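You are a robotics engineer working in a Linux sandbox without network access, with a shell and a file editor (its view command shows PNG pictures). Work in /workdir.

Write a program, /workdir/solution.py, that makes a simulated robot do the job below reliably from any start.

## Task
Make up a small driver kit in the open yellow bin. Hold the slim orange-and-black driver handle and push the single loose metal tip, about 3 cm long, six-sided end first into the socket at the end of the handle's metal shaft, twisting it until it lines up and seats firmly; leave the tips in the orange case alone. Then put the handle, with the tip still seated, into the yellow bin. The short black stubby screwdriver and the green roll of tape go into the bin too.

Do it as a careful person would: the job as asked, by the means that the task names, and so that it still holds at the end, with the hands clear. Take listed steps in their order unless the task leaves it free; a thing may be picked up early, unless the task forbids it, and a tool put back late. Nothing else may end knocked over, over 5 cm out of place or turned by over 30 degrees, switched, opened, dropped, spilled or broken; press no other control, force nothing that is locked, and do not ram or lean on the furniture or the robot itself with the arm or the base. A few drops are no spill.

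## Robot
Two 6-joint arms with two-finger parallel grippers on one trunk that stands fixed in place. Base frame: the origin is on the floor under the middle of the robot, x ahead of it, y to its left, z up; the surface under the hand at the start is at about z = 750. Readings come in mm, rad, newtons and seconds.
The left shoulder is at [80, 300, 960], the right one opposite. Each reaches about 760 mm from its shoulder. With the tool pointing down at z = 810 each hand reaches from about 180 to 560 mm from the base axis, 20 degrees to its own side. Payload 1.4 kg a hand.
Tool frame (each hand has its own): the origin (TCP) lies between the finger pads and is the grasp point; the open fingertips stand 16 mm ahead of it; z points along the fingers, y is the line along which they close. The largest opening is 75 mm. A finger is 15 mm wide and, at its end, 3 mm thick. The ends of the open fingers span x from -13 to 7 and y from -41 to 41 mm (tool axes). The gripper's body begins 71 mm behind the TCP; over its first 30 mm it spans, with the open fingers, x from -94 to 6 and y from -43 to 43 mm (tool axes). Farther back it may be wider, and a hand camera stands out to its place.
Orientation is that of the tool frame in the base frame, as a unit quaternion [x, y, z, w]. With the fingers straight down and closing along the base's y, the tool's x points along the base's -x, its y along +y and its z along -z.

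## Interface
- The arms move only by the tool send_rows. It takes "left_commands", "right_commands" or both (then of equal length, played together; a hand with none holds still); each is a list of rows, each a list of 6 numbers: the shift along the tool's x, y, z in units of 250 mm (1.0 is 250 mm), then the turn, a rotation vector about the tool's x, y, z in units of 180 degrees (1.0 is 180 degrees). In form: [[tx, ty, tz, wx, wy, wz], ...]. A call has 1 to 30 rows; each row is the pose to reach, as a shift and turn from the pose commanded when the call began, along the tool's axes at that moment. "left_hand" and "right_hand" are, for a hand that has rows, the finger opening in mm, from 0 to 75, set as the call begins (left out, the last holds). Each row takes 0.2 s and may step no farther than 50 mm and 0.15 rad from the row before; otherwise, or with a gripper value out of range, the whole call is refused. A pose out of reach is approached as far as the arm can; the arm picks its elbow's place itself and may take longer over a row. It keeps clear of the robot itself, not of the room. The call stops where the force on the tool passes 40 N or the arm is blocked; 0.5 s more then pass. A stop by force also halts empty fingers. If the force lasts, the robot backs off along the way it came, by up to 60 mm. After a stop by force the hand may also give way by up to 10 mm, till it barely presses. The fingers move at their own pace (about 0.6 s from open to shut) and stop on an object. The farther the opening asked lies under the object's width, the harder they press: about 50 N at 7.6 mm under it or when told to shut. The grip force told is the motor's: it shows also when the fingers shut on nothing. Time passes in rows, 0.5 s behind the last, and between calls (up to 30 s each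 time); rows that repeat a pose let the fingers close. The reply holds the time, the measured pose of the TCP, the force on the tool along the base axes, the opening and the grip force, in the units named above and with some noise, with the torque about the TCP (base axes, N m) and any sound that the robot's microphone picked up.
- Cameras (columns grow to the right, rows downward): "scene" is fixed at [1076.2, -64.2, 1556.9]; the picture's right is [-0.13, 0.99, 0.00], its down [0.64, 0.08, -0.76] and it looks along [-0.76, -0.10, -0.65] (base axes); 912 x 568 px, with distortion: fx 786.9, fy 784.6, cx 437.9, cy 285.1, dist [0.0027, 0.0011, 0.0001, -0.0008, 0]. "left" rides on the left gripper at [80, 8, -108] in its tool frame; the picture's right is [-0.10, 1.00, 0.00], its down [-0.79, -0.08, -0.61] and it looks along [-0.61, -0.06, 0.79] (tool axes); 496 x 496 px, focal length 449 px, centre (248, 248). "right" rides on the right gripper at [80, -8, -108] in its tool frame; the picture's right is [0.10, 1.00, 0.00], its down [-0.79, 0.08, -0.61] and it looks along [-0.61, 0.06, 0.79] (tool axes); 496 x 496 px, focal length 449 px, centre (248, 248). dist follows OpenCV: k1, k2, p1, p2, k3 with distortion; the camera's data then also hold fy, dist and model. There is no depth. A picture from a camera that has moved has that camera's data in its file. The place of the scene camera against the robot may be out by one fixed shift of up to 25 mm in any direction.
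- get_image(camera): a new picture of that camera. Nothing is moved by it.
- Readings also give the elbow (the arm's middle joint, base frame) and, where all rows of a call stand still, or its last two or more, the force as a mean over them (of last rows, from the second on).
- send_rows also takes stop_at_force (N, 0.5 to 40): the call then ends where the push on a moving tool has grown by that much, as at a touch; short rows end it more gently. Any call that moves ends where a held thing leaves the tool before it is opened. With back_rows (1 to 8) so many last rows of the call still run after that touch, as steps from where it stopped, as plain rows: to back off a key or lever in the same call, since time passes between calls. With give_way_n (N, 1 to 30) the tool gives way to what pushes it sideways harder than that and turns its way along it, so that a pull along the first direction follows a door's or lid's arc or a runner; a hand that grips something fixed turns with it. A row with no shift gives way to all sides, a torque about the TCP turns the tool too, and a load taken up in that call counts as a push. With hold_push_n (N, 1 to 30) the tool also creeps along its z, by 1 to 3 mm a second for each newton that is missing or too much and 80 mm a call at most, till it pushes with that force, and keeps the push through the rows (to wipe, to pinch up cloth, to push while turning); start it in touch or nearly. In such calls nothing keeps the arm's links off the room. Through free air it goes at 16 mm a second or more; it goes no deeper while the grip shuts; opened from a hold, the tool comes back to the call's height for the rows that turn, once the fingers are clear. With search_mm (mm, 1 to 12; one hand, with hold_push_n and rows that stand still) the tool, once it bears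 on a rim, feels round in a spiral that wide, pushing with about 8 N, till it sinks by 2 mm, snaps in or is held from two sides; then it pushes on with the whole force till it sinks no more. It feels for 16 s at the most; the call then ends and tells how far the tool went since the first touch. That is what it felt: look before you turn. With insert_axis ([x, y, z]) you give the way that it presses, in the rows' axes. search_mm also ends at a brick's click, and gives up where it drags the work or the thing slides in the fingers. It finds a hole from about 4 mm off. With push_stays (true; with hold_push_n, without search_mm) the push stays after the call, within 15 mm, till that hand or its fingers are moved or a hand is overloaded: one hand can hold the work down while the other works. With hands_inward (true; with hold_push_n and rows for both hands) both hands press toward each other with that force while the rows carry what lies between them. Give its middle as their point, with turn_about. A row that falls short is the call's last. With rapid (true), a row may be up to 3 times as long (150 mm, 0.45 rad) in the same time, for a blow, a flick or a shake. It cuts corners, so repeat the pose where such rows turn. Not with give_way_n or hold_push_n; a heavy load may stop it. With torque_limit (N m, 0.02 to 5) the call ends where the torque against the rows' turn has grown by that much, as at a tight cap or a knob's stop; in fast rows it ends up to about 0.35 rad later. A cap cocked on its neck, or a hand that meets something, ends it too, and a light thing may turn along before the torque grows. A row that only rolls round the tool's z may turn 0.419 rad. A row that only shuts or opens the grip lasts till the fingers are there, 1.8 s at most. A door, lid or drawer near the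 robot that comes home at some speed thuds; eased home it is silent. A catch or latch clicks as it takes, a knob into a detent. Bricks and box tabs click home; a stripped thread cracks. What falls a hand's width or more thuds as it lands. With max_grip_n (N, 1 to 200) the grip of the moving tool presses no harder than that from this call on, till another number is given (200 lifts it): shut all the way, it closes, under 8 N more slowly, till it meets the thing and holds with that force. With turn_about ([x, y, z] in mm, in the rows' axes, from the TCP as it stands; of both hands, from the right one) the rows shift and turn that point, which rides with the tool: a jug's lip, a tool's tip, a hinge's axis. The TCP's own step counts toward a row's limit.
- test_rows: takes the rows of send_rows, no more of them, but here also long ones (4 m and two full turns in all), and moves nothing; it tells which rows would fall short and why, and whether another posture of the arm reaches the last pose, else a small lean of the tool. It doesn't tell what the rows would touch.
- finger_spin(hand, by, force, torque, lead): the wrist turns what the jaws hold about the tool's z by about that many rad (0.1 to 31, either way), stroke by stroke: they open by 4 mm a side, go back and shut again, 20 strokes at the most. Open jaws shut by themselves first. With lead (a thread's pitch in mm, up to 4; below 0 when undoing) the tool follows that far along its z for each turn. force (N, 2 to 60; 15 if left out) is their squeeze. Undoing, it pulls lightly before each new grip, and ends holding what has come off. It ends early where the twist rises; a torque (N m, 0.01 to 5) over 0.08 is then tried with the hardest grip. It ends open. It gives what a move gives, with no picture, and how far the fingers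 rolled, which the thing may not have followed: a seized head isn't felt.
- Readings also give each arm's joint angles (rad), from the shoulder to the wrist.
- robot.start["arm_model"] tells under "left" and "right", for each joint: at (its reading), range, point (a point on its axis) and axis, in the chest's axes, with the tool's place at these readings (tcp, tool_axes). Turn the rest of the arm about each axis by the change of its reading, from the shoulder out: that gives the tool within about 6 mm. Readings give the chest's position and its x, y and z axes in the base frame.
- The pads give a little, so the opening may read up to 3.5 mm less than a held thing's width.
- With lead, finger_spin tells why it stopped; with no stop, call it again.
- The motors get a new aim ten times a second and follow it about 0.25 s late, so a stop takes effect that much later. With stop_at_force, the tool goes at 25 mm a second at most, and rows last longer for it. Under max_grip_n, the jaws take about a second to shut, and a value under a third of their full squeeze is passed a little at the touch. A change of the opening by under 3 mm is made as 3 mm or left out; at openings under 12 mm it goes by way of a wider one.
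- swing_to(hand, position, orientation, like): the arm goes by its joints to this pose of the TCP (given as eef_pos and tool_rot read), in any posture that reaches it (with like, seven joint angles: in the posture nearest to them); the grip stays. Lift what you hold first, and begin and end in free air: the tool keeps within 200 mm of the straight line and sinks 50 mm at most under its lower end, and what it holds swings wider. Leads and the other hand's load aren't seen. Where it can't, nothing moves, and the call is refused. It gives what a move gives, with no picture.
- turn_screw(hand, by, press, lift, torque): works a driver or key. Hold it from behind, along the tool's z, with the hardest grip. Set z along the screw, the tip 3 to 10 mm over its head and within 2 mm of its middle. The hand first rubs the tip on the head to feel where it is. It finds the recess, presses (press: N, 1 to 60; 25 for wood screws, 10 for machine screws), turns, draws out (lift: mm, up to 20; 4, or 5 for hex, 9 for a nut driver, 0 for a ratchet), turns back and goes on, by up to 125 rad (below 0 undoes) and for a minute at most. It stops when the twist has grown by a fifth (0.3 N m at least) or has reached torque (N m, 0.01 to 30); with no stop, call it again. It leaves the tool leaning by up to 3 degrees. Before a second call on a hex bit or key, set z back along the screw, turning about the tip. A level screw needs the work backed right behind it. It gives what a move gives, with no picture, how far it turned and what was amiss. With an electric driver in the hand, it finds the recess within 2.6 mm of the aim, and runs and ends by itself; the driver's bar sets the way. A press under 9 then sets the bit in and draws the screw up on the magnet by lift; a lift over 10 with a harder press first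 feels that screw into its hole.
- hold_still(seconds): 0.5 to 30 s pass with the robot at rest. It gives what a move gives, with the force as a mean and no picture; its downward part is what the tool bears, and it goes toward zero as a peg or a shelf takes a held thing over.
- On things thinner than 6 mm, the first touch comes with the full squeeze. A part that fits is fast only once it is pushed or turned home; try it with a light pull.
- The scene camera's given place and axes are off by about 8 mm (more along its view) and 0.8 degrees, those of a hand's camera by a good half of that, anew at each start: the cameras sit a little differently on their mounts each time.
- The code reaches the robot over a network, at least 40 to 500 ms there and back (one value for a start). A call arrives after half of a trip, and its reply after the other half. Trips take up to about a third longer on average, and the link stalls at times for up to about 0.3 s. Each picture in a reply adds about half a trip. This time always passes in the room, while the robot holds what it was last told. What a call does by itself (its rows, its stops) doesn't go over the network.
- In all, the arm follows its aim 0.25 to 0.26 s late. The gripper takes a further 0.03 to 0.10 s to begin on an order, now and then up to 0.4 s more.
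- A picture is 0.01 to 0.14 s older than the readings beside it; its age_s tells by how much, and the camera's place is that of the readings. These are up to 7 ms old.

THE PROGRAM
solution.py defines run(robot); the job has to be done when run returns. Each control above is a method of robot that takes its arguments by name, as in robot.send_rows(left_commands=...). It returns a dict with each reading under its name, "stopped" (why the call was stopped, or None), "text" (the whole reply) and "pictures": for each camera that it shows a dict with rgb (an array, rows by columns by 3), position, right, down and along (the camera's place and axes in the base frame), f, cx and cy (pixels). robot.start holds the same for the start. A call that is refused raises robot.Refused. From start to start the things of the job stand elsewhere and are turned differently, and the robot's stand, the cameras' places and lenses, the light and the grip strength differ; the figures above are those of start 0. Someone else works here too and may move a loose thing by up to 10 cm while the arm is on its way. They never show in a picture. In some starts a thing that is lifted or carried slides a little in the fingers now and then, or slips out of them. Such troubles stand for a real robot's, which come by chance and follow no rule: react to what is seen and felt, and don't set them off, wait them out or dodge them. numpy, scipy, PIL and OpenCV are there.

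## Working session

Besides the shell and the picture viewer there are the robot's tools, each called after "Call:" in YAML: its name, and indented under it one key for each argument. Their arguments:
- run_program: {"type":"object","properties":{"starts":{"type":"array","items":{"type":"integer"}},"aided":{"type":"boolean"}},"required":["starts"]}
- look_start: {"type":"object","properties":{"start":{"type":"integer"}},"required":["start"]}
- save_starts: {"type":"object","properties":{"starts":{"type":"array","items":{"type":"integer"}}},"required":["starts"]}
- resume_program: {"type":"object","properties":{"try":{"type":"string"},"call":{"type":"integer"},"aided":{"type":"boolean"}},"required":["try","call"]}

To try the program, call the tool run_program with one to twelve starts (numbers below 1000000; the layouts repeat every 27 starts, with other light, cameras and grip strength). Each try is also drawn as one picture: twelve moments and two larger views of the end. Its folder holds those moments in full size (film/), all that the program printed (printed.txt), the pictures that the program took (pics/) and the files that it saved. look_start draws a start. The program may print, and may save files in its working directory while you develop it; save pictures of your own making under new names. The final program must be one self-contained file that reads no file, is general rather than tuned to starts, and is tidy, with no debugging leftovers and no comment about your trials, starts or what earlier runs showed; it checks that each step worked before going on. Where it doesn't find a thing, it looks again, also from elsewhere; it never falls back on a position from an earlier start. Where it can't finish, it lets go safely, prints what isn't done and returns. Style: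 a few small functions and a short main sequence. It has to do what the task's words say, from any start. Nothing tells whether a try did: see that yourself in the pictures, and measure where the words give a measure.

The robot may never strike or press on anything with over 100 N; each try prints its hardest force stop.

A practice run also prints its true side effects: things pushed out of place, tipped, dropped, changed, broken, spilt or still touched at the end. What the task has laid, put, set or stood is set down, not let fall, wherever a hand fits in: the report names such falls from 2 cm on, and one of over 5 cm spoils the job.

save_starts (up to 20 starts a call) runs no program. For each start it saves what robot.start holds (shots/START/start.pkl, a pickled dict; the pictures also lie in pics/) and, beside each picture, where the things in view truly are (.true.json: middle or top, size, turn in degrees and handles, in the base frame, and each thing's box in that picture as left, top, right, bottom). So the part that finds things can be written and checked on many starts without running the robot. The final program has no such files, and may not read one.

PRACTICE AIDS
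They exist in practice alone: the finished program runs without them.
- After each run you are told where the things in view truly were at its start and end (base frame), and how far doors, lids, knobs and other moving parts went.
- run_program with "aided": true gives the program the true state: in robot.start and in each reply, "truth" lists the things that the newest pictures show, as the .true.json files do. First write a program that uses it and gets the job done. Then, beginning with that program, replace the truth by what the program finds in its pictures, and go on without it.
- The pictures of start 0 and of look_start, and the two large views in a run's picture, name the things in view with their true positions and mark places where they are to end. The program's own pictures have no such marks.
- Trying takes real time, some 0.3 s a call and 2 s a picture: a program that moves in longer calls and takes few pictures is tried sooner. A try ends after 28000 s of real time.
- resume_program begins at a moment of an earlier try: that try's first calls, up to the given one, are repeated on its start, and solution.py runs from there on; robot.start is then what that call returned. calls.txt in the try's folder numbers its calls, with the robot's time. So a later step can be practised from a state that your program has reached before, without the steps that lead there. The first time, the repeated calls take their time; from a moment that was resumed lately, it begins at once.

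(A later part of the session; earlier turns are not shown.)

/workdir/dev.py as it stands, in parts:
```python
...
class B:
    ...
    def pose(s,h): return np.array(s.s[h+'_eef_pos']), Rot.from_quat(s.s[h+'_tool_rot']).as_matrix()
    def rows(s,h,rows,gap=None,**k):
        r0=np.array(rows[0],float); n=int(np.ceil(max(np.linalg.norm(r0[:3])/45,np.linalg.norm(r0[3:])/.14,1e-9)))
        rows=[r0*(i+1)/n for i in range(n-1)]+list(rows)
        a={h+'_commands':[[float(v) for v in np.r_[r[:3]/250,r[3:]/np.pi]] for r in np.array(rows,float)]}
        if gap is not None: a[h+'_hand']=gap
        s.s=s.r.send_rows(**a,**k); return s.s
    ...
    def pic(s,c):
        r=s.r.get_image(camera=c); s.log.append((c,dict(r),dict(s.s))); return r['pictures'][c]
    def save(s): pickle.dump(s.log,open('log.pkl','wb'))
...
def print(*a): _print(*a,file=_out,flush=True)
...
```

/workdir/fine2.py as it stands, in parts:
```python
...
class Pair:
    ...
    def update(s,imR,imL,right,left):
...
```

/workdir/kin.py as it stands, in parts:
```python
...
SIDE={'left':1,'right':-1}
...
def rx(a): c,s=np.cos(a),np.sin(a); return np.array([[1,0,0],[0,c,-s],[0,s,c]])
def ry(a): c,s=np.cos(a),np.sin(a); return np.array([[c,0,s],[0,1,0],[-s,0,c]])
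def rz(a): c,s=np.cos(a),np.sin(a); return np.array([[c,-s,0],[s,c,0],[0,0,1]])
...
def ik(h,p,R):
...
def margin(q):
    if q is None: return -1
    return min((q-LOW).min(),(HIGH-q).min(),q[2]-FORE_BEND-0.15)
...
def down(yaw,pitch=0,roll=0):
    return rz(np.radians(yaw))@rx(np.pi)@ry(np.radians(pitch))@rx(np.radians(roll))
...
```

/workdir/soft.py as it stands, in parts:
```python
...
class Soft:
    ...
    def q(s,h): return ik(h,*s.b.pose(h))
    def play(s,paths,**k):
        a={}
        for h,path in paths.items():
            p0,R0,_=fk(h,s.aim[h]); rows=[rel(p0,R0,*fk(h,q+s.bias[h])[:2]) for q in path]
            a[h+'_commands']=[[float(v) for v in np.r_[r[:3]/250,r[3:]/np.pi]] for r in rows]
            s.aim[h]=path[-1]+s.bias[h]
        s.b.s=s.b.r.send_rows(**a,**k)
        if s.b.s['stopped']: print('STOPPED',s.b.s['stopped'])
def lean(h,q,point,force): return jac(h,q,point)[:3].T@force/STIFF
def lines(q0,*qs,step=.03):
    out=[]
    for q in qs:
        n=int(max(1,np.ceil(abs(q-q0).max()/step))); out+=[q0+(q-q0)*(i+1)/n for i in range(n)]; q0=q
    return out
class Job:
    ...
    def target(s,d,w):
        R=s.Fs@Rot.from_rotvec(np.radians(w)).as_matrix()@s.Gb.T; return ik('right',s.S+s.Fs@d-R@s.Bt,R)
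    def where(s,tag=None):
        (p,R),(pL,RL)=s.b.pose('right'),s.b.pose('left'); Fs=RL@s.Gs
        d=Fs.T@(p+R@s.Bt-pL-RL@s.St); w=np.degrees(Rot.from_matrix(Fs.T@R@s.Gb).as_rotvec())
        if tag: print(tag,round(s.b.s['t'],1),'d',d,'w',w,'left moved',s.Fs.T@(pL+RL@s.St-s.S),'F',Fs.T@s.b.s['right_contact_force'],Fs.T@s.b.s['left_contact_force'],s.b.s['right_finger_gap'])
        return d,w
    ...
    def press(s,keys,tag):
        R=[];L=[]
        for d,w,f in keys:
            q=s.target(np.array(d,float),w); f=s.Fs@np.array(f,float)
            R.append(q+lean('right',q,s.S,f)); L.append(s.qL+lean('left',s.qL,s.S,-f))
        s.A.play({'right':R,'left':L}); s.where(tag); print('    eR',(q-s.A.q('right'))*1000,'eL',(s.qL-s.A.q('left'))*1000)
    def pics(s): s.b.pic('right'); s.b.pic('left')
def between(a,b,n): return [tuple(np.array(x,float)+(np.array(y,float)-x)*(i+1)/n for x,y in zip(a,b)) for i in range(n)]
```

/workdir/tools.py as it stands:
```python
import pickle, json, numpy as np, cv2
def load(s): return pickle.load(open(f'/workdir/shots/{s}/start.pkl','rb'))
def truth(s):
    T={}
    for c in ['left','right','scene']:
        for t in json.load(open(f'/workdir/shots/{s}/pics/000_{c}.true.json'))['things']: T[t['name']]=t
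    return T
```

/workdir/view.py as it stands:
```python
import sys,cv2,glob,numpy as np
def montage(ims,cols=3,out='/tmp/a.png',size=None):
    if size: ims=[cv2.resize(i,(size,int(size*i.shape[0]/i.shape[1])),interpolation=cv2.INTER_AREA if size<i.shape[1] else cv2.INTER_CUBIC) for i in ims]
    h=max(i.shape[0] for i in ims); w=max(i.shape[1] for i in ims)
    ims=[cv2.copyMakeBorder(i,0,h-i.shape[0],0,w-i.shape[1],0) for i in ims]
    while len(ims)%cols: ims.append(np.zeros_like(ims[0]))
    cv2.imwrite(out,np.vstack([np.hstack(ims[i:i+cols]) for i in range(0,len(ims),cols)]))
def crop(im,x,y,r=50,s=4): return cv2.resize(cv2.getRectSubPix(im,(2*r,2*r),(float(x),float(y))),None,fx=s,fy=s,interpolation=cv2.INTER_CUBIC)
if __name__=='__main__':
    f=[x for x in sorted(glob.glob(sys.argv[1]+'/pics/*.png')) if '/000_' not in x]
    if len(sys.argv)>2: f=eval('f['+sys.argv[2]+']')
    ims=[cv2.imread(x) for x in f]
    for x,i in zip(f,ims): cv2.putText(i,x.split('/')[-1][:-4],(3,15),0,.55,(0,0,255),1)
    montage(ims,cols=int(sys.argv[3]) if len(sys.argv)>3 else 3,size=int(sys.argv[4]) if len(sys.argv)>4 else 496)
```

View /tmp/a.png

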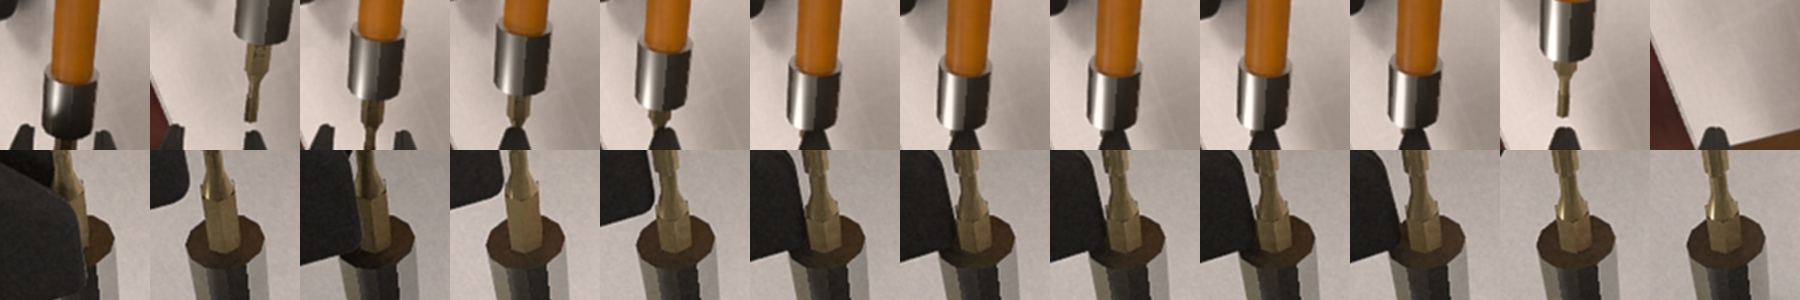

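```bash
cd /workdir; cat > exp.py <<'E'
def sounds(b):
    t=[l for l in b.s['text'].split('\n') if not any(k in l for k in ('left','right','chest','t:'))]
    if t: print('   TEXT',t,{k:v for k,v in b.s.items() if 'heard' in k or 'sound' in k})
def depth(b):
    T={t['name']:np.array(t['centre']) for t in b.r.get_image(camera='left')['truth']}
    print('   depth',66-np.linalg.norm(T['bit handle']-T['T10 star bit']))
def run(robot):
    J=Job(robot); b=J.b; h='right'
    p,R=b.pose('right'); pL,RL=b.pose('left')
    J.Fs=R.copy(); J.Gb=np.eye(3); J.Bt=np.array([16,0,14.]); J.S=p+R@[16-9.4,0,14]; J.qL=J.A.q('left'); J.Gs=RL.T@J.Fs; J.St=RL.T@(J.S-pL)
    b.rows(h,[np.zeros(6)]*2,gap=20); J.where('open')
    k2=([4,0,3.5],[0,0,0],[0,0,0])
    for i in range(4):
        J.press([k2]*2,'fwd'); J.A.bias['right']+=(J.target(k2[0],[0,0,0])-J.A.q('right'))*.8
    b.rows(h,[np.zeros(6)]*4,gap=0); J.where('shut'); J.pics(); sounds(b)
    last=k2
    for f in (1,1.5,2,3,4,6,10):
        d,w=J.where(); k=([d[0],0,3.5],[0,0,0],[f,0,0])
        J.press(between(last,k,3),'push %.1f'%f); last=k; sounds(b); depth(b)
    k=([d[0]-4,0,3.5],[0,0,0],[0,0,0]); J.press(between(last,k,8),'relax'); J.pics()
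    last=k
    for f in (2,4,6,9,12):
        d,w=J.where(); k=([d[0],0,3.5],[0,0,0],[-f,0,0]); J.press(between(last,k,5),'pull %d'%f); last=k; sounds(b); depth(b)
    b.save()
E
cat kin.py vis.py fine2.py dev.py exp_ins.py soft.py exp.py > solution.py
```

```text
(no output)
```

Call:
resume_program:
  try: "016_start0"
  call: 76
  aided: true

```text
start 0: the program ran to its end; ended at 134 s after 35 calls; force stops 0; side effects: bit is still touched; bit handle is still touched; picture: runs/018_start0/film.png
truly, at the start (base frame, mm): bit handle middle [470.0, 0.0, 759.0], turned -90.0 degrees; parts bin middle [507.0, -428.0, 816.0], turned 91.0 degrees; insulating tape middle [485.0, -86.0, 759.0], turned -180.0 degrees; stubby screwdriver middle [458.0, 200.0, 766.0], turned -57.0 degrees; T10 star bit middle [430.0, -215.0, 752.0], turned -90.0 degrees; tweezers leg middle [602.0, 153.0, 754.0], turned to -0.0 degrees (shut 0.0, open 6.0); small plastic cup middle [650.0, 380.0, 772.0], turned 90.0 degrees; tweezers middle [608.0, 156.0, 754.0], turned 90.0 degrees; steel parts dish middle [680.0, 200.0, 759.0], turned 86.0 degrees; soldering iron plug middle [665.0, -570.0, 807.0], turned 90.0 degrees; soldering iron cord middle [781.0, -377.0, 778.0]; disc drive tray middle [783.0, -404.0, 764.0], slid to 0.0 (shut 0.0, open 95.0); laptop bottom shell middle [781.0, -117.0, 775.0], turned 90.0 degrees; disc drive middle [794.0, -407.0, 765.0], turned 97.0 degrees; palm rest middle [802.0, -411.0, 756.0], turned 90.0 degrees; laptop display middle [796.0, -131.0, 758.0], turned 90.0 degrees
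truly, at the end (base frame, mm): bit handle middle [451.0, 36.0, 861.0], turned -142.0 degrees; parts bin middle [507.0, -428.0, 816.0], turned 91.0 degrees; insulating tape middle [485.0, -86.0, 759.0], turned -180.0 degrees; stubby screwdriver middle [458.0, 200.0, 766.0], turned -57.0 degrees; T10 star bit middle [200.0, 238.0, 859.0], turned -114.0 degrees; tweezers middle [608.0, 156.0, 754.0], turned 90.0 degrees; tweezers leg middle [602.0, 153.0, 754.0], turned to -0.0 degrees (shut 0.0, open 6.0); laptop bottom shell middle [781.0, -117.0, 775.0], turned 90.0 degrees; laptop display middle [796.0, -131.0, 758.0], turned 90.0 degrees
truly, parts that move: tweezers leg turns from 0 (shut) to 6 (open) degrees: -0 at the start, -0 to -0 on the way, -0 at the end; disc drive tray slides from 0 (shut) to 95 (open) mm: 0 at the start, 0 to 0 on the way, 0 at the end
```

```bash
cd /workdir; grep -v "^    e" runs/018_start0/out.txt | cut -c1-200
```

```text
open 99.3 d [ 9.62 -0.11 -0.03] w [ 0. -0. -0.] left moved [0. 0. 0.] F [0.37 2.05 1.91] [1.81 0.29 0.72] 20.3
fwd 100.5 d [ 4.91 -7.68 -0.96] w [ 0.93  0.24 -0.21] left moved [-0.06 -0.05  0.06] F [ 1.84  1.15 -2.33] [ 2.17 -0.58  1.23] 20.3
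fwd 101.7 d [ 5.01 -5.59  0.88] w [0.98 0.29 0.28] left moved [-0.14  0.07  0.08] F [ 1.7  -0.96 -2.97] [ 1.75 -1.52  1.68] 20.3
fwd 102.9 d [ 4.08 -0.08  4.14] w [0.23 0.32 0.02] left moved [-0.14  0.07  0.08] F [ 0.89  0.81 -1.95] [ 2.99 -0.42  0.9 ] 20.3
fwd 104.1 d [4.18 1.44 4.23] w [-0.2   0.15 -0.11] left moved [-0.14  0.07  0.08] F [ 0.27  0.19 -1.1 ] [ 2.63 -0.54  0.74] 20.3
shut 105.9 d [3.95 0.48 4.38] w [-0.06  0.13 -0.06] left moved [-0.21  0.02  0.13] F [-0.24  0.23 -2.35] [ 2.7  -0.19  0.95] 3.1
push 1.0 108.5 d [6.46 0.23 4.17] w [-0.05  0.   -0.28] left moved [-1.87  0.    0.63] F [-0.5   0.86  0.54] [-4.44  1.88 -2.49] 3.1
   depth 9.351963846925813
push 1.5 110.3 d [ 6.97 -0.14  4.54] w [-0.15  0.02 -0.34] left moved [-1.93  0.25  0.27] F [-2.55 -0.5   1.93] [-0.93  2.08 -0.8 ] 3.1
   depth 9.351963846925813
push 2.0 112.2 d [ 8.01 -0.04  5.06] w [-0.25  0.05 -0.37] left moved [-2.18  0.15 -0.26] F [-2.78 -0.81  1.38] [2.38 0.21 0.79] 3.1
   depth 10.089357006022546
push 3.0 114.0 d [11.37  0.34  4.5 ] w [-0.2   0.51 -0.32] left moved [-3.07 -0.16  0.38] F [-3.75  0.04  2.27] [ 3.43 -0.99  0.73] 3.1
   TEXT ['heard: snap'] {'heard': 'snap'}
   depth 12.231979764919743
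push 4.0 116.0 d [12.85 -0.41  4.66] w [-0.21  0.25 -0.22] left moved [-2.49  0.03  0.59] F [-5.45 -1.47  2.34] [-2.03  2.97 -1.79] 3.1
   depth 12.176213436808446
push 6.0 117.9 d [14.12  0.15  4.42] w [-0.27  0.38 -0.27] left moved [-2.14 -0.75  1.  ] F [-6.88 -1.34  4.32] [ 4.98  0.99 -0.14] 3.1
   depth 12.231979764919743
push 10.0 119.8 d [16.81  0.15  4.29] w [-0.28  0.91 -0.44] left moved [-2.9  -0.69  1.09] F [-12.51  -1.33   2.87] [9.88 0.33 0.43] 3.1
   depth 12.231979764919743
relax 122.6 d [7.72 0.15 5.18] w [-0.55 -1.12  0.07] left moved [ 0.89 -0.27  0.9 ] F [-0.56  2.47 -2.49] [ 6.04 -1.7   3.63] 3.1
pull 2 125.3 d [4.37 0.27 4.82] w [-0.49 -1.32  0.18] left moved [ 0.52 -0.17  0.83] F [ 2.45 -0.69 -1.16] [-5.1   1.78 -0.53] 3.1
   depth 12.231979764919743
pull 4 127.6 d [-38.74   2.74  -1.01] w [-1.84 -7.87  2.49] left moved [20.02 -5.82  5.46] F [ 0.7   2.36 -3.64] [ 6.57 -1.24  3.28] 3.1
   TEXT ['heard: pop'] {'heard': 'pop'}
   depth -34.38924245156949
pull 6 130.0 d [-104.42  -10.62  -11.15] w [ -1.   -13.48   3.81] left moved [27.62 -6.32  7.45] F [ 1.99  1.63 -2.68] [0.88 0.47 2.13] 3.1
   depth -99.42369842317032
pull 9 132.2 d [-204.17  -30.53  -35.96] w [ -0.74 -20.51   7.22] left moved [ 43.67 -10.98   9.39] F [ 1.34 -0.9  -3.85] [-2.46  3.67  1.15] 3.1
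   depth -204.19252395282888
pull 12 133.9 d [-255.29  -43.36  -51.63] w [ -0.32 -23.57   9.06] left moved [ 50.13 -12.99   9.43] F [ 3.75  1.5  -3.84] [1.39 1.33 2.97] 3.1
   depth -256.194040913236
```

```bash
cd /workdir; cat > /tmp/t.py <<'E'
exec(open('/workdir/kin.py').read()); exec(open('/workdir/soft.py').read().split('class Job')[0])
def cfg(P,az,el,ro,phi,ph=-20,reach=19,grip=45):
    F=down(az,el,ro); pR=P-F[:,0]*reach-F[:,2]*14
    G=F@rx(np.radians(phi))@rz(np.pi); RL=G@ry(np.radians(ph)); pL=P-G[:,0]*grip-RL[:,2]*7
    return (pR,F),(pL,RL)
def score(P,az,el,ro,phi):
    (pR,RR),(pL,RL)=cfg(P,az,el,ro,phi); u=RR[:,0]; m=[]
    for tw in (-15,15):
      for ti in (0,10):
        R=RR@rx(np.radians(tw))@ry(np.radians(ti)); p=P-R@[19,0,14]
        for pp,f in ((p-u*30,0),(p,6)):
            q=ik('right',pp,R); m.append(-1 if q is None else margin(q+lean('right',q,P,u*f)))
    q=ik('left',pL,RL); m+= [-1] if q is None else [margin(q),margin(q+lean('left',q,P,-u*6))]
    return min(m)
for y in (200,150,100,50,0,-50):
    out=[]
    for x in (280,320,360,400,440,480,520):
        best=max((min(score(np.array([x,y,830.]),az,el,-phi/2+k,phi) for phi in (-65,-115)),az,el,k) for az in range(-80,-19,10) for el in (0,) for k in (-10,0,10))
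        out.append('%5.2f %4d %3d'%(best[0],best[1],best[3]))
    print(y,' | '.join(out))
E
python3 /tmp/t.py; cat > /tmp/m.py <<'E'
import sys; sys.path.insert(0,'/workdir')
from view import *
montage([cv2.imread(f'/workdir/shots/{s}/pics/000_scene.png') for s in range(1,17)],4,size=480)
E
python3 /tmp/m.py; ls shots/1 shots/1/pics
```

```text
200  0.41  -20   0 |  0.44  -20   0 |  0.40  -20   0 |  0.28  -30  10 |  0.33  -30  10 |  0.15  -20  10 | -1.00  -20  10
150  0.45  -40   0 |  0.45  -40   0 |  0.39  -30   0 |  0.44  -30   0 |  0.38  -30   0 |  0.28  -30  10 |  0.12  -20  10
100  0.46  -50   0 |  0.43  -50   0 |  0.35  -40 -10 |  0.37  -40   0 |  0.36  -30   0 |  0.30  -30   0 |  0.06  -20  10
50  0.41  -60   0 |  0.35  -50 -10 |  0.33  -30 -10 |  0.33  -40 -10 |  0.30  -30 -10 |  0.24  -30 -10 | -0.01  -20 -10
0  0.35  -60 -10 |  0.33  -50 -10 |  0.34  -50 -10 |  0.33  -40 -10 |  0.22  -30 -10 |  0.16  -30 -10 | -0.09  -20 -10
-50  0.25  -60 -10 |  0.21  -60 -10 |  0.27  -50 -10 |  0.32  -40 -10 |  0.12  -30 -10 | -0.14  -20   0 | -1.00  -20  10
shots/1:
pics
start.pkl

shots/1/pics:
000_left.json
000_left.png
000_left.true.json
000_right.json
000_right.png
000_right.true.json
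000_scene.json
000_scene.png
000_scene.true.json
```

View /tmp/a.png

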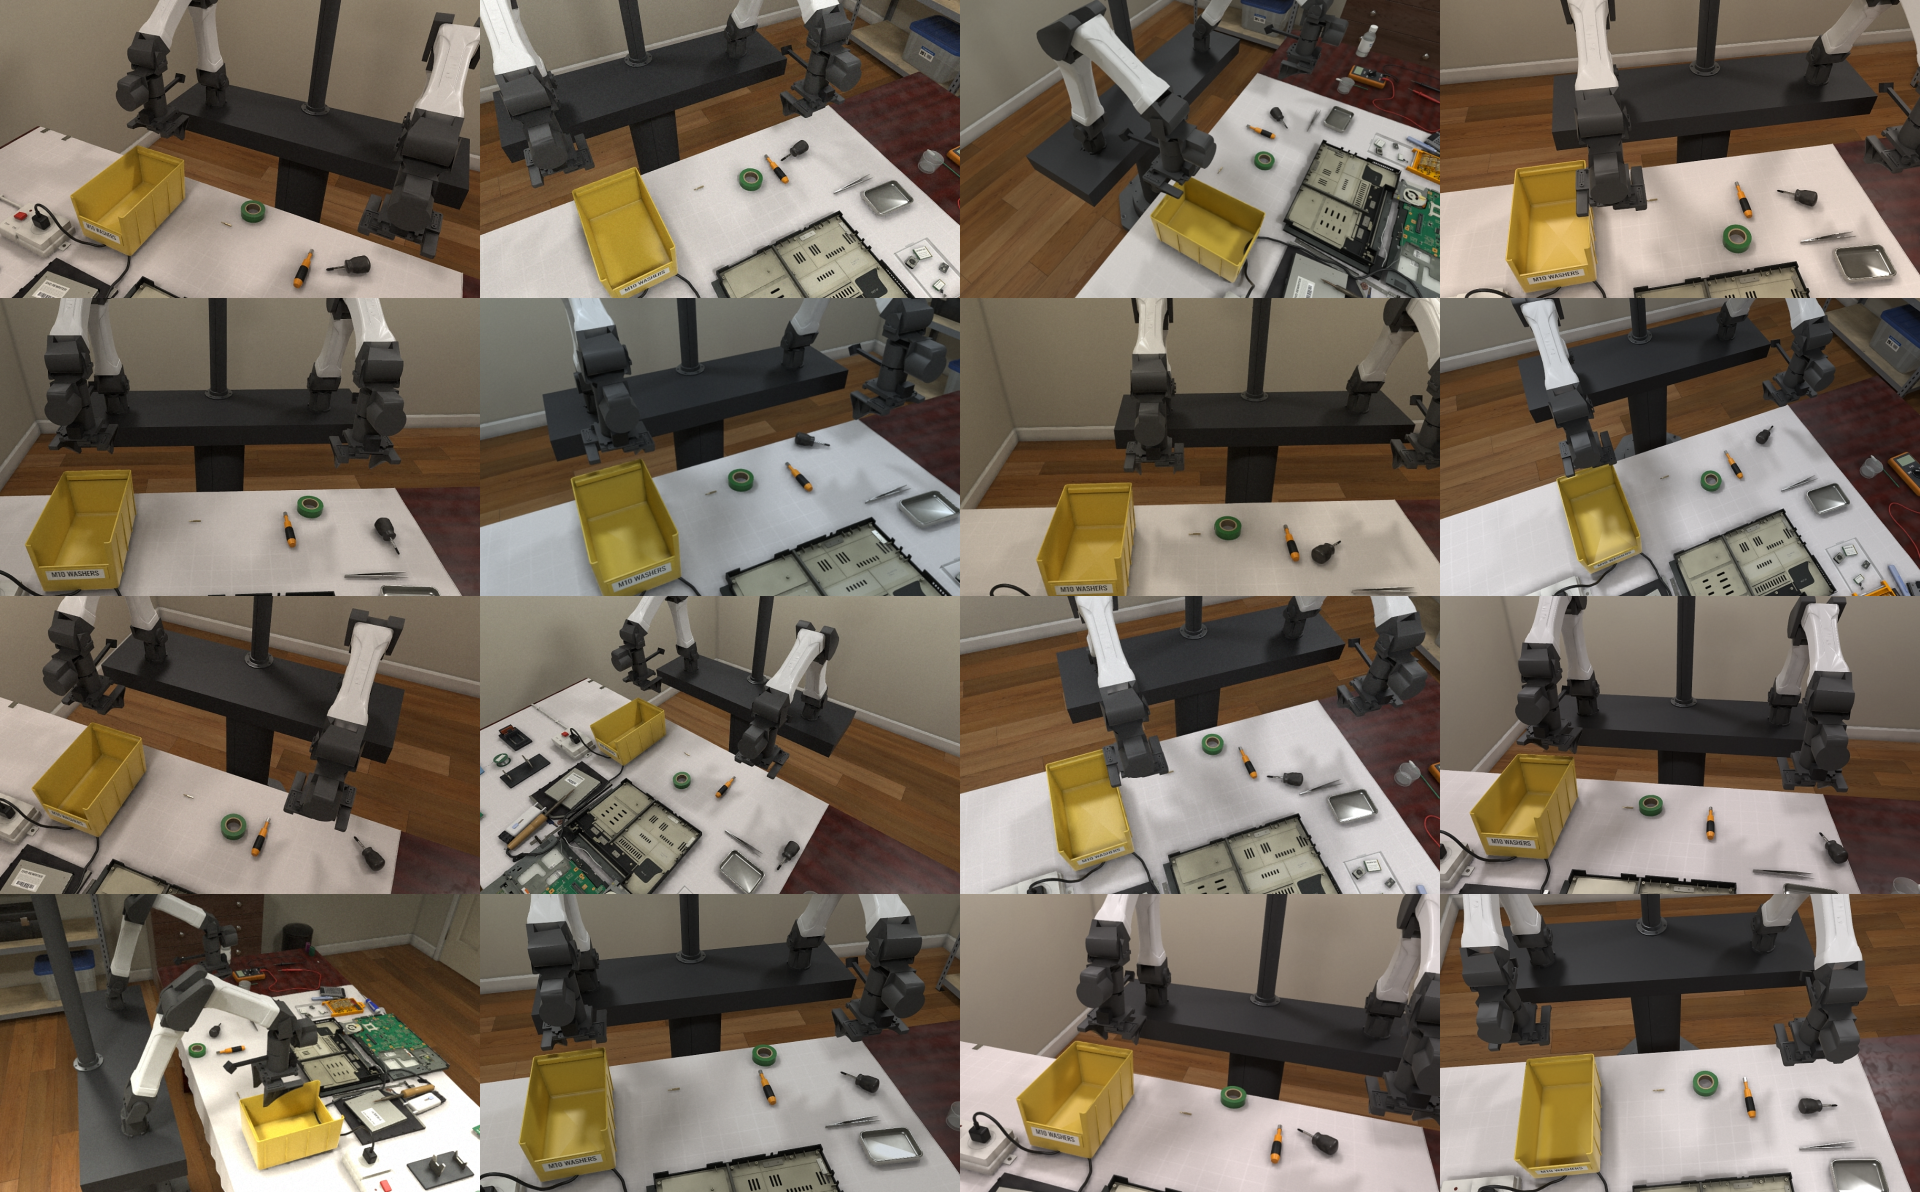

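```bash
cd /workdir; python3 - <<'E'
from tools import *
import json
t=truth(0)
for k in ('parts bin','stubby screwdriver','insulating tape','bit handle','T10 star bit'): print(t[k])
s=load(0); print([k for k in s]); print({k:v for k,v in s['pictures']['scene'].items() if k!='rgb'})
exec(open('kin.py').read())
for z in (900,950,1000,1050,1100):
  for r in (200,260,320,380,440):
    print(z,r,[ (p,round(margin(ik('right',np.array([60+r,-300,z*1.]),down(180,p))),2)) for p in (-30,-15,0,15,30)])
E
```

```text
{'name': 'parts bin', 'centre': [507.0, -428.0, 816.0], 'size': [150.0, 235.0, 125.0], 'yaw': 91.0, 'tilt': 2, 'foot_top_z': [750.0, 882.0], 'handles': [[621.0, -427.0, 821.0]], 'box': [109, 310, 308, 527]}
{'name': 'stubby screwdriver', 'centre': [458.0, 200.0, 766.0], 'size': [95.0, 36.0, 33.0], 'yaw': -57.0, 'tilt': 0, 'foot_top_z': [750.0, 783.0], 'handles': [[444.0, 222.0, 766.0]], 'box': [701, 431, 772, 475]}
{'name': 'insulating tape', 'centre': [485.0, -86.0, 759.0], 'size': [62.0, 62.0, 19.0], 'yaw': -180.0, 'tilt': 0, 'foot_top_z': [750.0, 769.0], 'box': [475, 430, 526, 480]}
{'name': 'bit handle', 'centre': [470.0, 0.0, 759.0], 'size': [18.0, 18.0, 104.0], 'yaw': -90.0, 'tilt': 90, 'foot_top_z': [750.0, 768.0], 'box': [561, 417, 578, 490]}
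{'name': 'T10 star bit', 'centre': [430.0, -215.0, 752.0], 'size': [4.0, 5.0, 28.0], 'yaw': -90.0, 'tilt': 90, 'foot_top_z': [750.0, 754.0], 'box': [395, 413, 417, 418]}
['stopped', 'text', 't', 'left_eef_pos', 'left_tool_rot', 'left_contact_force', 'left_moment', 'left_finger_gap', 'left_finger_force', 'left_joint angles', 'left_elbow', 'right_eef_pos', 'right_tool_rot', 'right_contact_force', 'right_moment', 'right_finger_gap', 'right_finger_force', 'right_joint angles', 'right_elbow', 'chest position', 'chest axes', 'pictures', 'arm_model']
{'position': array([1076.2,  -64.2, 1556.9]), 'right': array([-0.1279,  0.9918,  0.    ]), 'down': array([ 0.6431,  0.0829, -0.7613]), 'along': array([-0.755 , -0.0974, -0.6484]), 'f': 786.9, 'cx': 437.9, 'cy': 285.1, 'fy': 784.6, 'dist': array([ 0.0027,  0.0011,  0.0001, -0.0008,  0.    ]), 'model': 'radial', 'age_s': 0.095}
900 200 [(-30, np.float64(0.45)), (-15, np.float64(0.65)), (0, np.float64(0.54)), (15, np.float64(0.34)), (30, np.float64(0.14))]
900 260 [(-30, np.float64(0.6)), (-15, np.float64(0.79)), (0, np.float64(0.53)), (15, np.float64(0.27)), (30, np.float64(0.02))]
900 320 [(-30, np.float64(0.8)), (-15, np.float64(0.78)), (0, np.float64(0.46)), (15, np.float64(0.15)), (30, np.float64(-0.18))]
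900 380 [(-30, np.float64(1.04)), (-15, np.float64(0.72)), (0, np.float64(0.34)), (15, np.float64(-0.07)), (30, -1)]
900 440 [(-30, np.float64(1.03)), (-15, np.float64(0.6)), (0, np.float64(0.11)), (15, -1), (30, -1)]
950 200 [(-30, np.float64(0.64)), (-15, np.float64(0.52)), (0, np.float64(0.33)), (15, np.float64(0.15)), (30, np.float64(-0.04))]
950 260 [(-30, np.float64(0.78)), (-15, np.float64(0.58)), (0, np.float64(0.33)), (15, np.float64(0.09)), (30, np.float64(-0.15))]
950 320 [(-30, np.float64(0.9)), (-15, np.float64(0.58)), (0, np.float64(0.27)), (15, np.float64(-0.04)), (30, np.float64(-0.36))]
950 380 [(-30, np.float64(0.9)), (-15, np.float64(0.53)), (0, np.float64(0.15)), (15, np.float64(-0.33)), (30, -1)]
950 440 [(-30, np.float64(0.84)), (-15, np.float64(0.41)), (0, -1), (15, -1), (30, -1)]
1000 200 [(-30, np.float64(0.52)), (-15, np.float64(0.33)), (0, np.float64(0.13)), (15, np.float64(-0.05)), (30, np.float64(-0.23))]
1000 260 [(-30, np.float64(0.64)), (-15, np.float64(0.38)), (0, np.float64(0.13)), (15, np.float64(-0.11)), (30, np.float64(-0.34))]
1000 320 [(-30, np.float64(0.7)), (-15, np.float64(0.38)), (0, np.float64(0.07)), (15, np.float64(-0.25)), (30, np.float64(-0.63))]
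1000 380 [(-30, np.float64(0.7)), (-15, np.float64(0.33)), (0, np.float64(-0.08)), (15, -1), (30, -1)]
1000 440 [(-30, np.float64(0.65)), (-15, np.float64(0.18)), (0, -1), (15, -1), (30, -1)]
1050 200 [(-30, np.float64(0.35)), (-15, np.float64(0.14)), (0, np.float64(-0.06)), (15, np.float64(-0.25)), (30, np.float64(-0.43))]
1050 260 [(-30, np.float64(0.45)), (-15, np.float64(0.18)), (0, np.float64(-0.07)), (15, np.float64(-0.33)), (30, np.float64(-0.56))]
1050 320 [(-30, np.float64(0.5)), (-15, np.float64(0.18)), (0, np.float64(-0.16)), (15, np.float64(-0.55)), (30, -1)]
1050 380 [(-30, np.float64(0.5)), (-15, np.float64(0.1)), (0, -1), (15, -1), (30, -1)]
1050 440 [(-30, np.float64(0.43)), (-15, -1), (0, -1), (15, -1), (30, -1)]
1100 200 [(-30, np.float64(0.17)), (-15, np.float64(-0.06)), (0, np.float64(-0.27)), (15, np.float64(-0.47)), (30, np.float64(-0.65))]
1100 260 [(-30, np.float64(0.26)), (-15, np.float64(-0.03)), (0, np.float64(-0.31)), (15, np.float64(-0.6)), (30, np.float64(-0.93))]
1100 320 [(-30, np.float64(0.29)), (-15, np.float64(-0.06)), (0, np.float64(-0.51)), (15, -1), (30, -1)]
1100 380 [(-30, np.float64(0.27)), (-15, np.float64(-0.26)), (0, -1), (15, -1), (30, -1)]
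1100 440 [(-30, np.float64(0.15)), (-15, -1), (0, -1), (15, -1), (30, -1)]
```

```bash
cd /workdir; cat > /tmp/m.py <<'E'
import sys; sys.path.insert(0,'/workdir')
from view import *; from tools import *
import json
ims=[]
for s in (1,3,5,13,15,16):
    im=cv2.imread(f'/workdir/shots/{s}/pics/000_scene.png'); j=json.load(open(f'/workdir/shots/{s}/pics/000_scene.true.json'))
    j=j if isinstance(j,list) else j['things']
    b=[t for t in j if t['name']=='parts bin'][0]; bb=b.get('box') or b.get('in_picture'); 
    ims.append(crop(im,(bb[0]+bb[2])/2,(bb[1]+bb[3])/2,130,2))
montage(ims,3)
E
python3 /tmp/m.py
```

```text
(no output)
```

View /tmp/a.png

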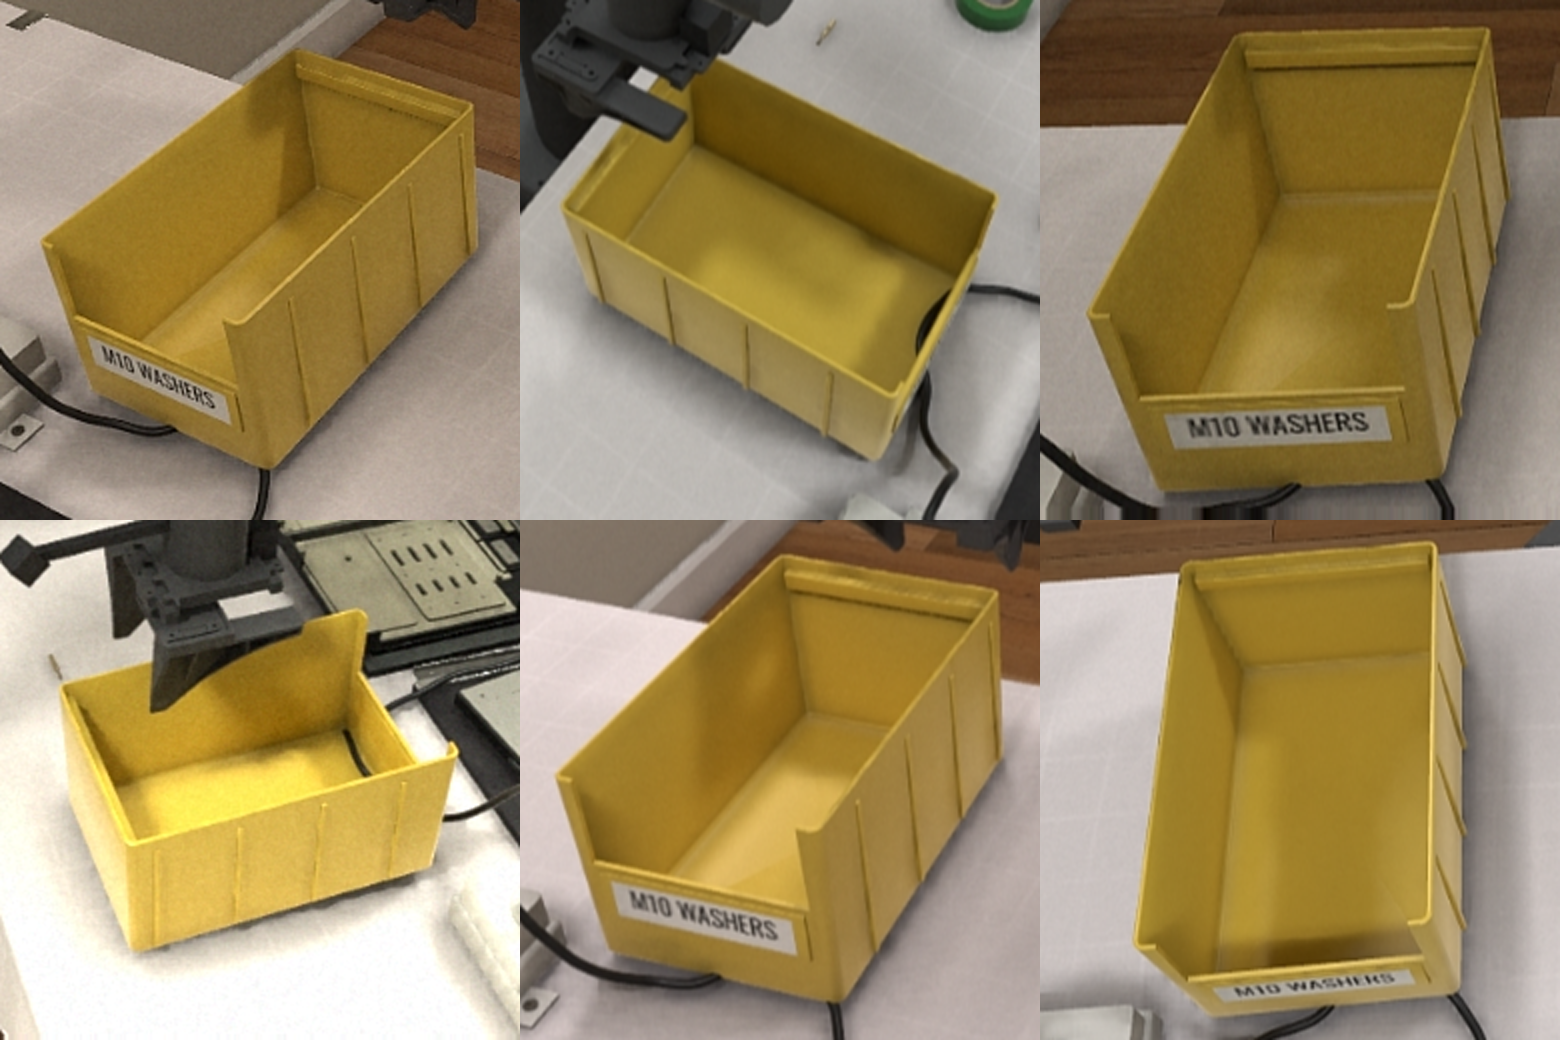

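```bash
cd /workdir; cat > exp.py <<'E'
def run(robot):
    b=B(robot); A=Soft(b); T={t['name']:t for t in robot.start['truth']}
    def go(h,p,R,n=1):
        q=ik(h,np.array(p,float),R)
        for i in range(n):
            path=lines(A.aim[h]-A.bias[h],q,step=.07)
            while path: A.play({h:path[:30]}); path=path[30:]
            A.bias[h]+=(q-A.q(h))*.7
        print(h,p,b.pose(h)[0]-p)
    def polar(h,az,r,z,pitch): a=np.radians(az); return np.array([60+r*np.cos(a),300*SIDE[h]+r*np.sin(a),z]),down(180+az,pitch)
    for h in SIDE:
        p,R=b.pose(h); go(h,p+[0,0,70],R); go(h,*polar(h,0,230,980,0))
    b.pic('scene'); T.update({t['name']:t for t in b.log[-1][1]['truth']})
    for h in SIDE:
        for az in (-20,15,45): go(h,*polar(h,-az*SIDE[h],300,990,0)); b.pic(h); T.update({t['name']:t for t in b.log[-1][1]['truth']})
        for name,hh,z in (('bit handle','left',90),('stubby screwdriver','left',110),('insulating tape','left',110),('insulating tape','right',110),('T10 star bit','right',70),('parts bin','right',0)):
            if hh!=h: continue
            c=np.array(T[name]['centre']); d=c[:2]-[60,300*SIDE[h]]; az=np.degrees(np.arctan2(d[1],d[0])); r=np.hypot(*d)
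            if z==0: go(h,*polar(h,40,300,990,0)); p,R=polar(h,az,min(r-100,380),980,-10)
            else:
                for pitch in (0,-10,-20,-30,-40):
                    p,R=polar(h,az,r+z*np.tan(np.radians(pitch)),760+z,pitch)
                    if margin(ik(h,p,R))>.1: break
                else: continue
            go(h,p,R); b.pic(h)
        go(h,*polar(h,0,230,980,0))
    b.save()
E
cat kin.py vis.py fine2.py dev.py exp_ins.py soft.py exp.py > solution.py
```

```text
(no output)
```

Call:
run_program:
  starts: [1,6,10,13,22]
  aided: true

```text
start 1: the program ran to its end; ended at 40 s after 32 calls; force stops 0; side effects: none; picture: runs/019_start1/film.png
truly, at the start (base frame, mm): bit handle middle [470.0, 150.0, 759.0], turned -90.0 degrees; parts bin middle [507.0, -278.0, 816.0], turned 91.0 degrees; insulating tape middle [366.0, -22.0, 759.0], turned -26.0 degrees; stubby screwdriver middle [428.0, 233.0, 766.0], turned -57.0 degrees; tweezers leg middle [602.0, 303.0, 754.0], turned to -0.0 degrees (shut 0.0, open 6.0); tweezers middle [608.0, 306.0, 754.0], turned 90.0 degrees; T10 star bit middle [430.0, -65.0, 752.0], turned -90.0 degrees; steel parts dish middle [680.0, 350.0, 759.0], turned 86.0 degrees; soldering iron plug middle [665.0, -420.0, 807.0], turned 90.0 degrees; bench socket switch middle [665.0, -499.0, 789.0], turned to -14.0 degrees (shut -14.0, open 14.0)
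truly, at the end (base frame, mm): bit handle middle [470.0, 150.0, 759.0], turned -90.0 degrees; parts bin middle [507.0, -278.0, 816.0], turned 91.0 degrees; insulating tape middle [366.0, -22.0, 759.0], turned -26.0 degrees; stubby screwdriver middle [428.0, 233.0, 766.0], turned -57.0 degrees; T10 star bit middle [430.0, -65.0, 752.0], turned -90.0 degrees; soldering iron plug middle [665.0, -420.0, 807.0], turned 90.0 degrees
truly, parts that move: tweezers leg turns from 0 (shut) to 6 (open) degrees: -0 at the start, -0 to -0 on the way, -0 at the end; bench socket switch turns from -14 (shut) to 14 (open) degrees: -14 at the start, -14 to -14 on the way, -14 at the end; disc drive tray slides from 0 (shut) to 95 (open) mm: 0 at the start, 0 to 0 on the way, 0 at the end; disc drive eject button slides from 0 (shut) to 2 (open) mm: -0 at the start, -0 to -0 on the way, -0 at the end

start 6: the program ran to its end; ended at 46 s after 32 calls; force stops 0; side effects: none; picture: runs/019_start6/film.png
truly, at the start (base frame, mm): bit handle middle [420.0, 100.0, 759.0], turned -90.0 degrees; parts bin middle [457.0, -328.0, 816.0], turned 91.0 degrees; insulating tape middle [376.0, -34.0, 759.0], turned -82.0 degrees; stubby screwdriver middle [320.0, 210.0, 766.0], turned 53.0 degrees; tweezers leg middle [552.0, 253.0, 754.0], turned to -0.0 degrees (shut 0.0, open 6.0); tweezers middle [558.0, 256.0, 754.0], turned 90.0 degrees; T10 star bit middle [380.0, -115.0, 752.0], turned -90.0 degrees; steel parts dish middle [630.0, 300.0, 759.0], turned 86.0 degrees; modem card middle [778.0, 265.0, 754.0], turned 78.0 degrees; laptop speaker middle [783.0, 224.0, 756.0], turned 105.0 degrees; soldering iron cord middle [731.0, -277.0, 778.0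]; bit case lid middle [815.0, 247.0, 753.0], turned to 180.0 degrees (shut 0.0, open 180.0)
truly, at the end (base frame, mm): bit handle middle [420.0, 100.0, 759.0], turned -90.0 degrees; parts bin middle [457.0, -328.0, 816.0], turned 91.0 degrees; insulating tape middle [376.0, -34.0, 759.0], turned -82.0 degrees; stubby screwdriver middle [320.0, 210.0, 766.0], turned 53.0 degrees; T10 star bit middle [380.0, -115.0, 752.0], turned -90.0 degrees; tweezers leg middle [552.0, 253.0, 754.0], turned to -0.0 degrees (shut 0.0, open 6.0); tweezers middle [558.0, 256.0, 754.0], turned 90.0 degrees; steel parts dish middle [630.0, 300.0, 759.0], turned 86.0 degrees
truly, parts that move: tweezers leg turns from 0 (shut) to 6 (open) degrees: -0 at the start, -0 to -0 on the way, -0 at the end; bit case lid turns from 0 (shut) to 180 (open) degrees: 180 at the start, 180 to 180 on the way, 180 at the end; multimeter dial turns from 0 (shut) to 120 (open) degrees: 0 at the start, 0 to 0 on the way, 0 at the end; bench socket switch turns from -14 (shut) to 14 (open) degrees: -14 at the start, -14 to -14 on the way, -14 at the end; disc drive eject button slides from 0 (shut) to 2 (open) mm: -0 at the start, -0 to -0 on the way, -0 at the end; disc drive tray slides from 0 (shut) to 95 (open) mm: 0 at the start, 0 to 0 on the way, 0 at the end

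start 10: the program ran to its end; ended at 52 s after 32 calls; force stops 0; side effects: none; picture: runs/019_start10/film.png
truly, at the start (base frame, mm): bit handle middle [470.0, 200.0, 759.0], turned -90.0 degrees; parts bin middle [507.0, -228.0, 816.0], turned 91.0 degrees; insulating tape middle [542.0, 61.0, 759.0], turned -81.0 degrees; stubby screwdriver middle [569.0, 478.0, 766.0], turned -3.0 degrees; tweezers leg middle [602.0, 353.0, 754.0], turned to -0.0 degrees (shut 0.0, open 6.0); tweezers middle [608.0, 356.0, 754.0], turned 90.0 degrees; steel parts dish middle [680.0, 400.0, 759.0], turned 86.0 degrees; T10 star bit middle [430.0, -15.0, 752.0], turned -90.0 degrees; soldering iron plug middle [665.0, -370.0, 807.0], turned 90.0 degrees; small plastic cup middle [650.0, 580.0, 772.0], turned 90.0 degrees; bench socket switch middle [665.0, -449.0, 789.0], turned to -14.0 degrees (shut -14.0, open 14.0)
truly, at the end (base frame, mm): bit handle middle [470.0, 200.0, 759.0], turned -90.0 degrees; parts bin middle [507.0, -228.0, 816.0], turned 91.0 degrees; insulating tape middle [542.0, 61.0, 759.0], turned -81.0 degrees; stubby screwdriver middle [569.0, 478.0, 766.0], turned -3.0 degrees; tweezers leg middle [602.0, 353.0, 754.0], turned to -0.0 degrees (shut 0.0, open 6.0); T10 star bit middle [430.0, -15.0, 752.0], turned -90.0 degrees; tweezers middle [608.0, 356.0, 754.0], turned 90.0 degrees; soldering iron plug middle [665.0, -370.0, 807.0], turned 90.0 degrees; bench socket switch middle [665.0, -449.0, 789.0], turned to -14.0 degrees (shut -14.0, open 14.0)
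truly, parts that move: tweezers leg turns from 0 (shut) to 6 (open) degrees: -0 at the start, -0 to -0 on the way, -0 at the end; bench socket switch turns from -14 (shut) to 14 (open) degrees: -14 at the start, -14 to -14 on the way, -14 at the end; bit case lid turns from 0 (shut) to 180 (open) degrees: 180 at the start, 180 to 180 on the way, 180 at the end; disc drive tray slides from 0 (shut) to 95 (open) mm: 0 at the start, 0 to 0 on the way, 0 at the end; disc drive eject button slides from 0 (shut) to 2 (open) mm: -0 at the start, -0 to -0 on the way, -0 at the end

start 13: the program ran to its end; ended at 48 s after 32 calls; force stops 0; side effects: none; picture: runs/019_start13/film.png
truly, at the start (base frame, mm): bit handle middle [420.0, 50.0, 759.0], turned -90.0 degrees; parts bin middle [457.0, -373.0, 819.0], turned 90.0 degrees; insulating tape middle [307.0, 83.0, 759.0], turned -69.0 degrees; stubby screwdriver middle [407.0, 186.0, 766.0], turned 56.0 degrees; T10 star bit middle [380.0, -165.0, 752.0], turned -90.0 degrees; tweezers leg middle [552.0, 203.0, 754.0], turned to -0.0 degrees (shut 0.0, open 6.0); tweezers middle [558.0, 206.0, 754.0], turned 90.0 degrees; small plastic cup middle [600.0, 430.0, 772.0], turned 90.0 degrees; steel parts dish middle [630.0, 250.0, 759.0], turned 86.0 degrees; foam swab middle [618.0, 484.0, 753.0], turned 1.0 degrees; disc drive eject button middle [679.0, -378.0, 765.0], slid to -0.0 (shut 0.0, open 2.0); soldering iron plug middle [615.0, -520.0, 807.0], turned 90.0 degrees; soldering iron cord middle [731.0, -326.0, 780.0]; disc drive tray middle [733.0, -354.0, 764.0], slid to 0.0 (shut 0.0, open 95.0); disc drive middle [744.0, -357.0, 765.0], turned 97.0 degrees; multimeter middle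 [662.0, 550.0, 770.0], turned 90.0 degrees
truly, at the end (base frame, mm): bit handle middle [420.0, 50.0, 759.0], turned -90.0 degrees; parts bin middle [457.0, -373.0, 819.0], turned 90.0 degrees; insulating tape middle [307.0, 83.0, 759.0], turned -69.0 degrees; stubby screwdriver middle [407.0, 186.0, 766.0], turned 56.0 degrees; T10 star bit middle [380.0, -165.0, 752.0], turned -90.0 degrees; tweezers leg middle [552.0, 203.0, 754.0], turned to -0.0 degrees (shut 0.0, open 6.0); tweezers middle [558.0, 206.0, 754.0], turned 90.0 degrees; soldering iron plug middle [615.0, -520.0, 807.0], turned 90.0 degrees; disc drive eject button middle [679.0, -378.0, 765.0], slid to -0.0 (shut 0.0, open 2.0)
truly, parts that move: tweezers leg turns from 0 (shut) to 6 (open) degrees: -0 at the start, -0 to -0 on the way, -0 at the end; disc drive eject button slides from 0 (shut) to 2 (open) mm: -0 at the start, -0 to -0 on the way, -0 at the end; disc drive tray slides from 0 (shut) to 95 (open) mm: 0 at the start, 0 to 0 on the way, 0 at the end; bench socket switch turns from -14 (shut) to 14 (open) degrees: -14 at the start, -14 to -14 on the way, -14 at the end; multimeter dial turns from 0 (shut) to 120 (open) degrees: 0 at the start, 0 to 0 on the way, 0 at the end; bit case lid turns from 0 (shut) to 180 (open) degrees: 180 at the start, 180 to 180 on the way, 180 at the end

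start 22: the program ran to its end; ended at 57 s after 32 calls; force stops 0; side effects: none; picture: runs/019_start22/film.png
truly, at the start (base frame, mm): bit handle middle [226.0, 297.0, 759.0], turned -45.0 degrees; parts bin middle [555.0, 21.0, 816.0], turned 136.0 degrees; insulating tape middle [366.0, 272.0, 759.0], turned 56.0 degrees; stubby screwdriver middle [73.0, 477.0, 766.0], turned -57.0 degrees; laptop bottom shell middle [529.0, 434.0, 775.0], turned 135.0 degrees; T10 star bit middle [350.0, 117.0, 752.0], turned -45.0 degrees; laptop display middle [550.0, 435.0, 758.0], turned 135.0 degrees; tweezers middle [214.0, 505.0, 754.0], turned 135.0 degrees; tweezers leg middle [211.0, 498.0, 754.0], turned to -0.0 degrees (shut 0.0, open 6.0); soldering iron cord middle [713.0, 251.0, 778.0]; white aerial wire middle [670.0, 473.0, 762.0]; display hinge rail middle [711.0, 336.0, 754.0], turned -138.0 degrees; steel parts dish middle [233.0, 587.0, 759.0], turned 131.0 degrees; disc drive tray middle [733.0, 233.0, 764.0], slid to 0.0 (shut 0.0, open 95.0); laptop speaker middle [396.0, 641.0, 756.0], turned 150.0 degrees; grey aerial wire middle [698.0, 491.0, 769.0]
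truly, at the end (base frame, mm): bit handle middle [226.0, 297.0, 759.0], turned -45.0 degrees; parts bin middle [555.0, 21.0, 816.0], turned 136.0 degrees; insulating tape middle [366.0, 272.0, 759.0], turned 56.0 degrees; stubby screwdriver middle [73.0, 477.0, 766.0], turned -57.0 degrees; T10 star bit middle [350.0, 117.0, 752.0], turned -45.0 degrees; tweezers middle [214.0, 505.0, 754.0], turned 135.0 degrees; tweezers leg middle [211.0, 498.0, 754.0], turned to -0.0 degrees (shut 0.0, open 6.0); laptop bottom shell middle [529.0, 434.0, 775.0], turned 135.0 degrees; laptop display middle [550.0, 435.0, 758.0], turned 135.0 degrees; steel parts dish middle [233.0, 587.0, 759.0], turned 131.0 degrees; laptop speaker middle [396.0, 641.0, 756.0], turned 150.0 degrees; modem card middle [362.0, 667.0, 754.0], turned 123.0 degrees
truly, parts that move: tweezers leg turns from 0 (shut) to 6 (open) degrees: -0 at the start, -0 to -0 on the way, -0 at the end; disc drive tray slides from 0 (shut) to 95 (open) mm: 0 at the start, 0 to 0 on the way, 0 at the end; bit case lid turns from 0 (shut) to 180 (open) degrees: 180 at the start, 180 to 180 on the way, 180 at the end; fan rotor turns from 0 (shut) to 360 (open) degrees: 0 at the start, 0 to 0 on the way, 0 at the end; disc drive eject button slides from 0 (shut) to 2 (open) mm: -0 at the start, -0 to -0 on the way, -0 at the end
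```

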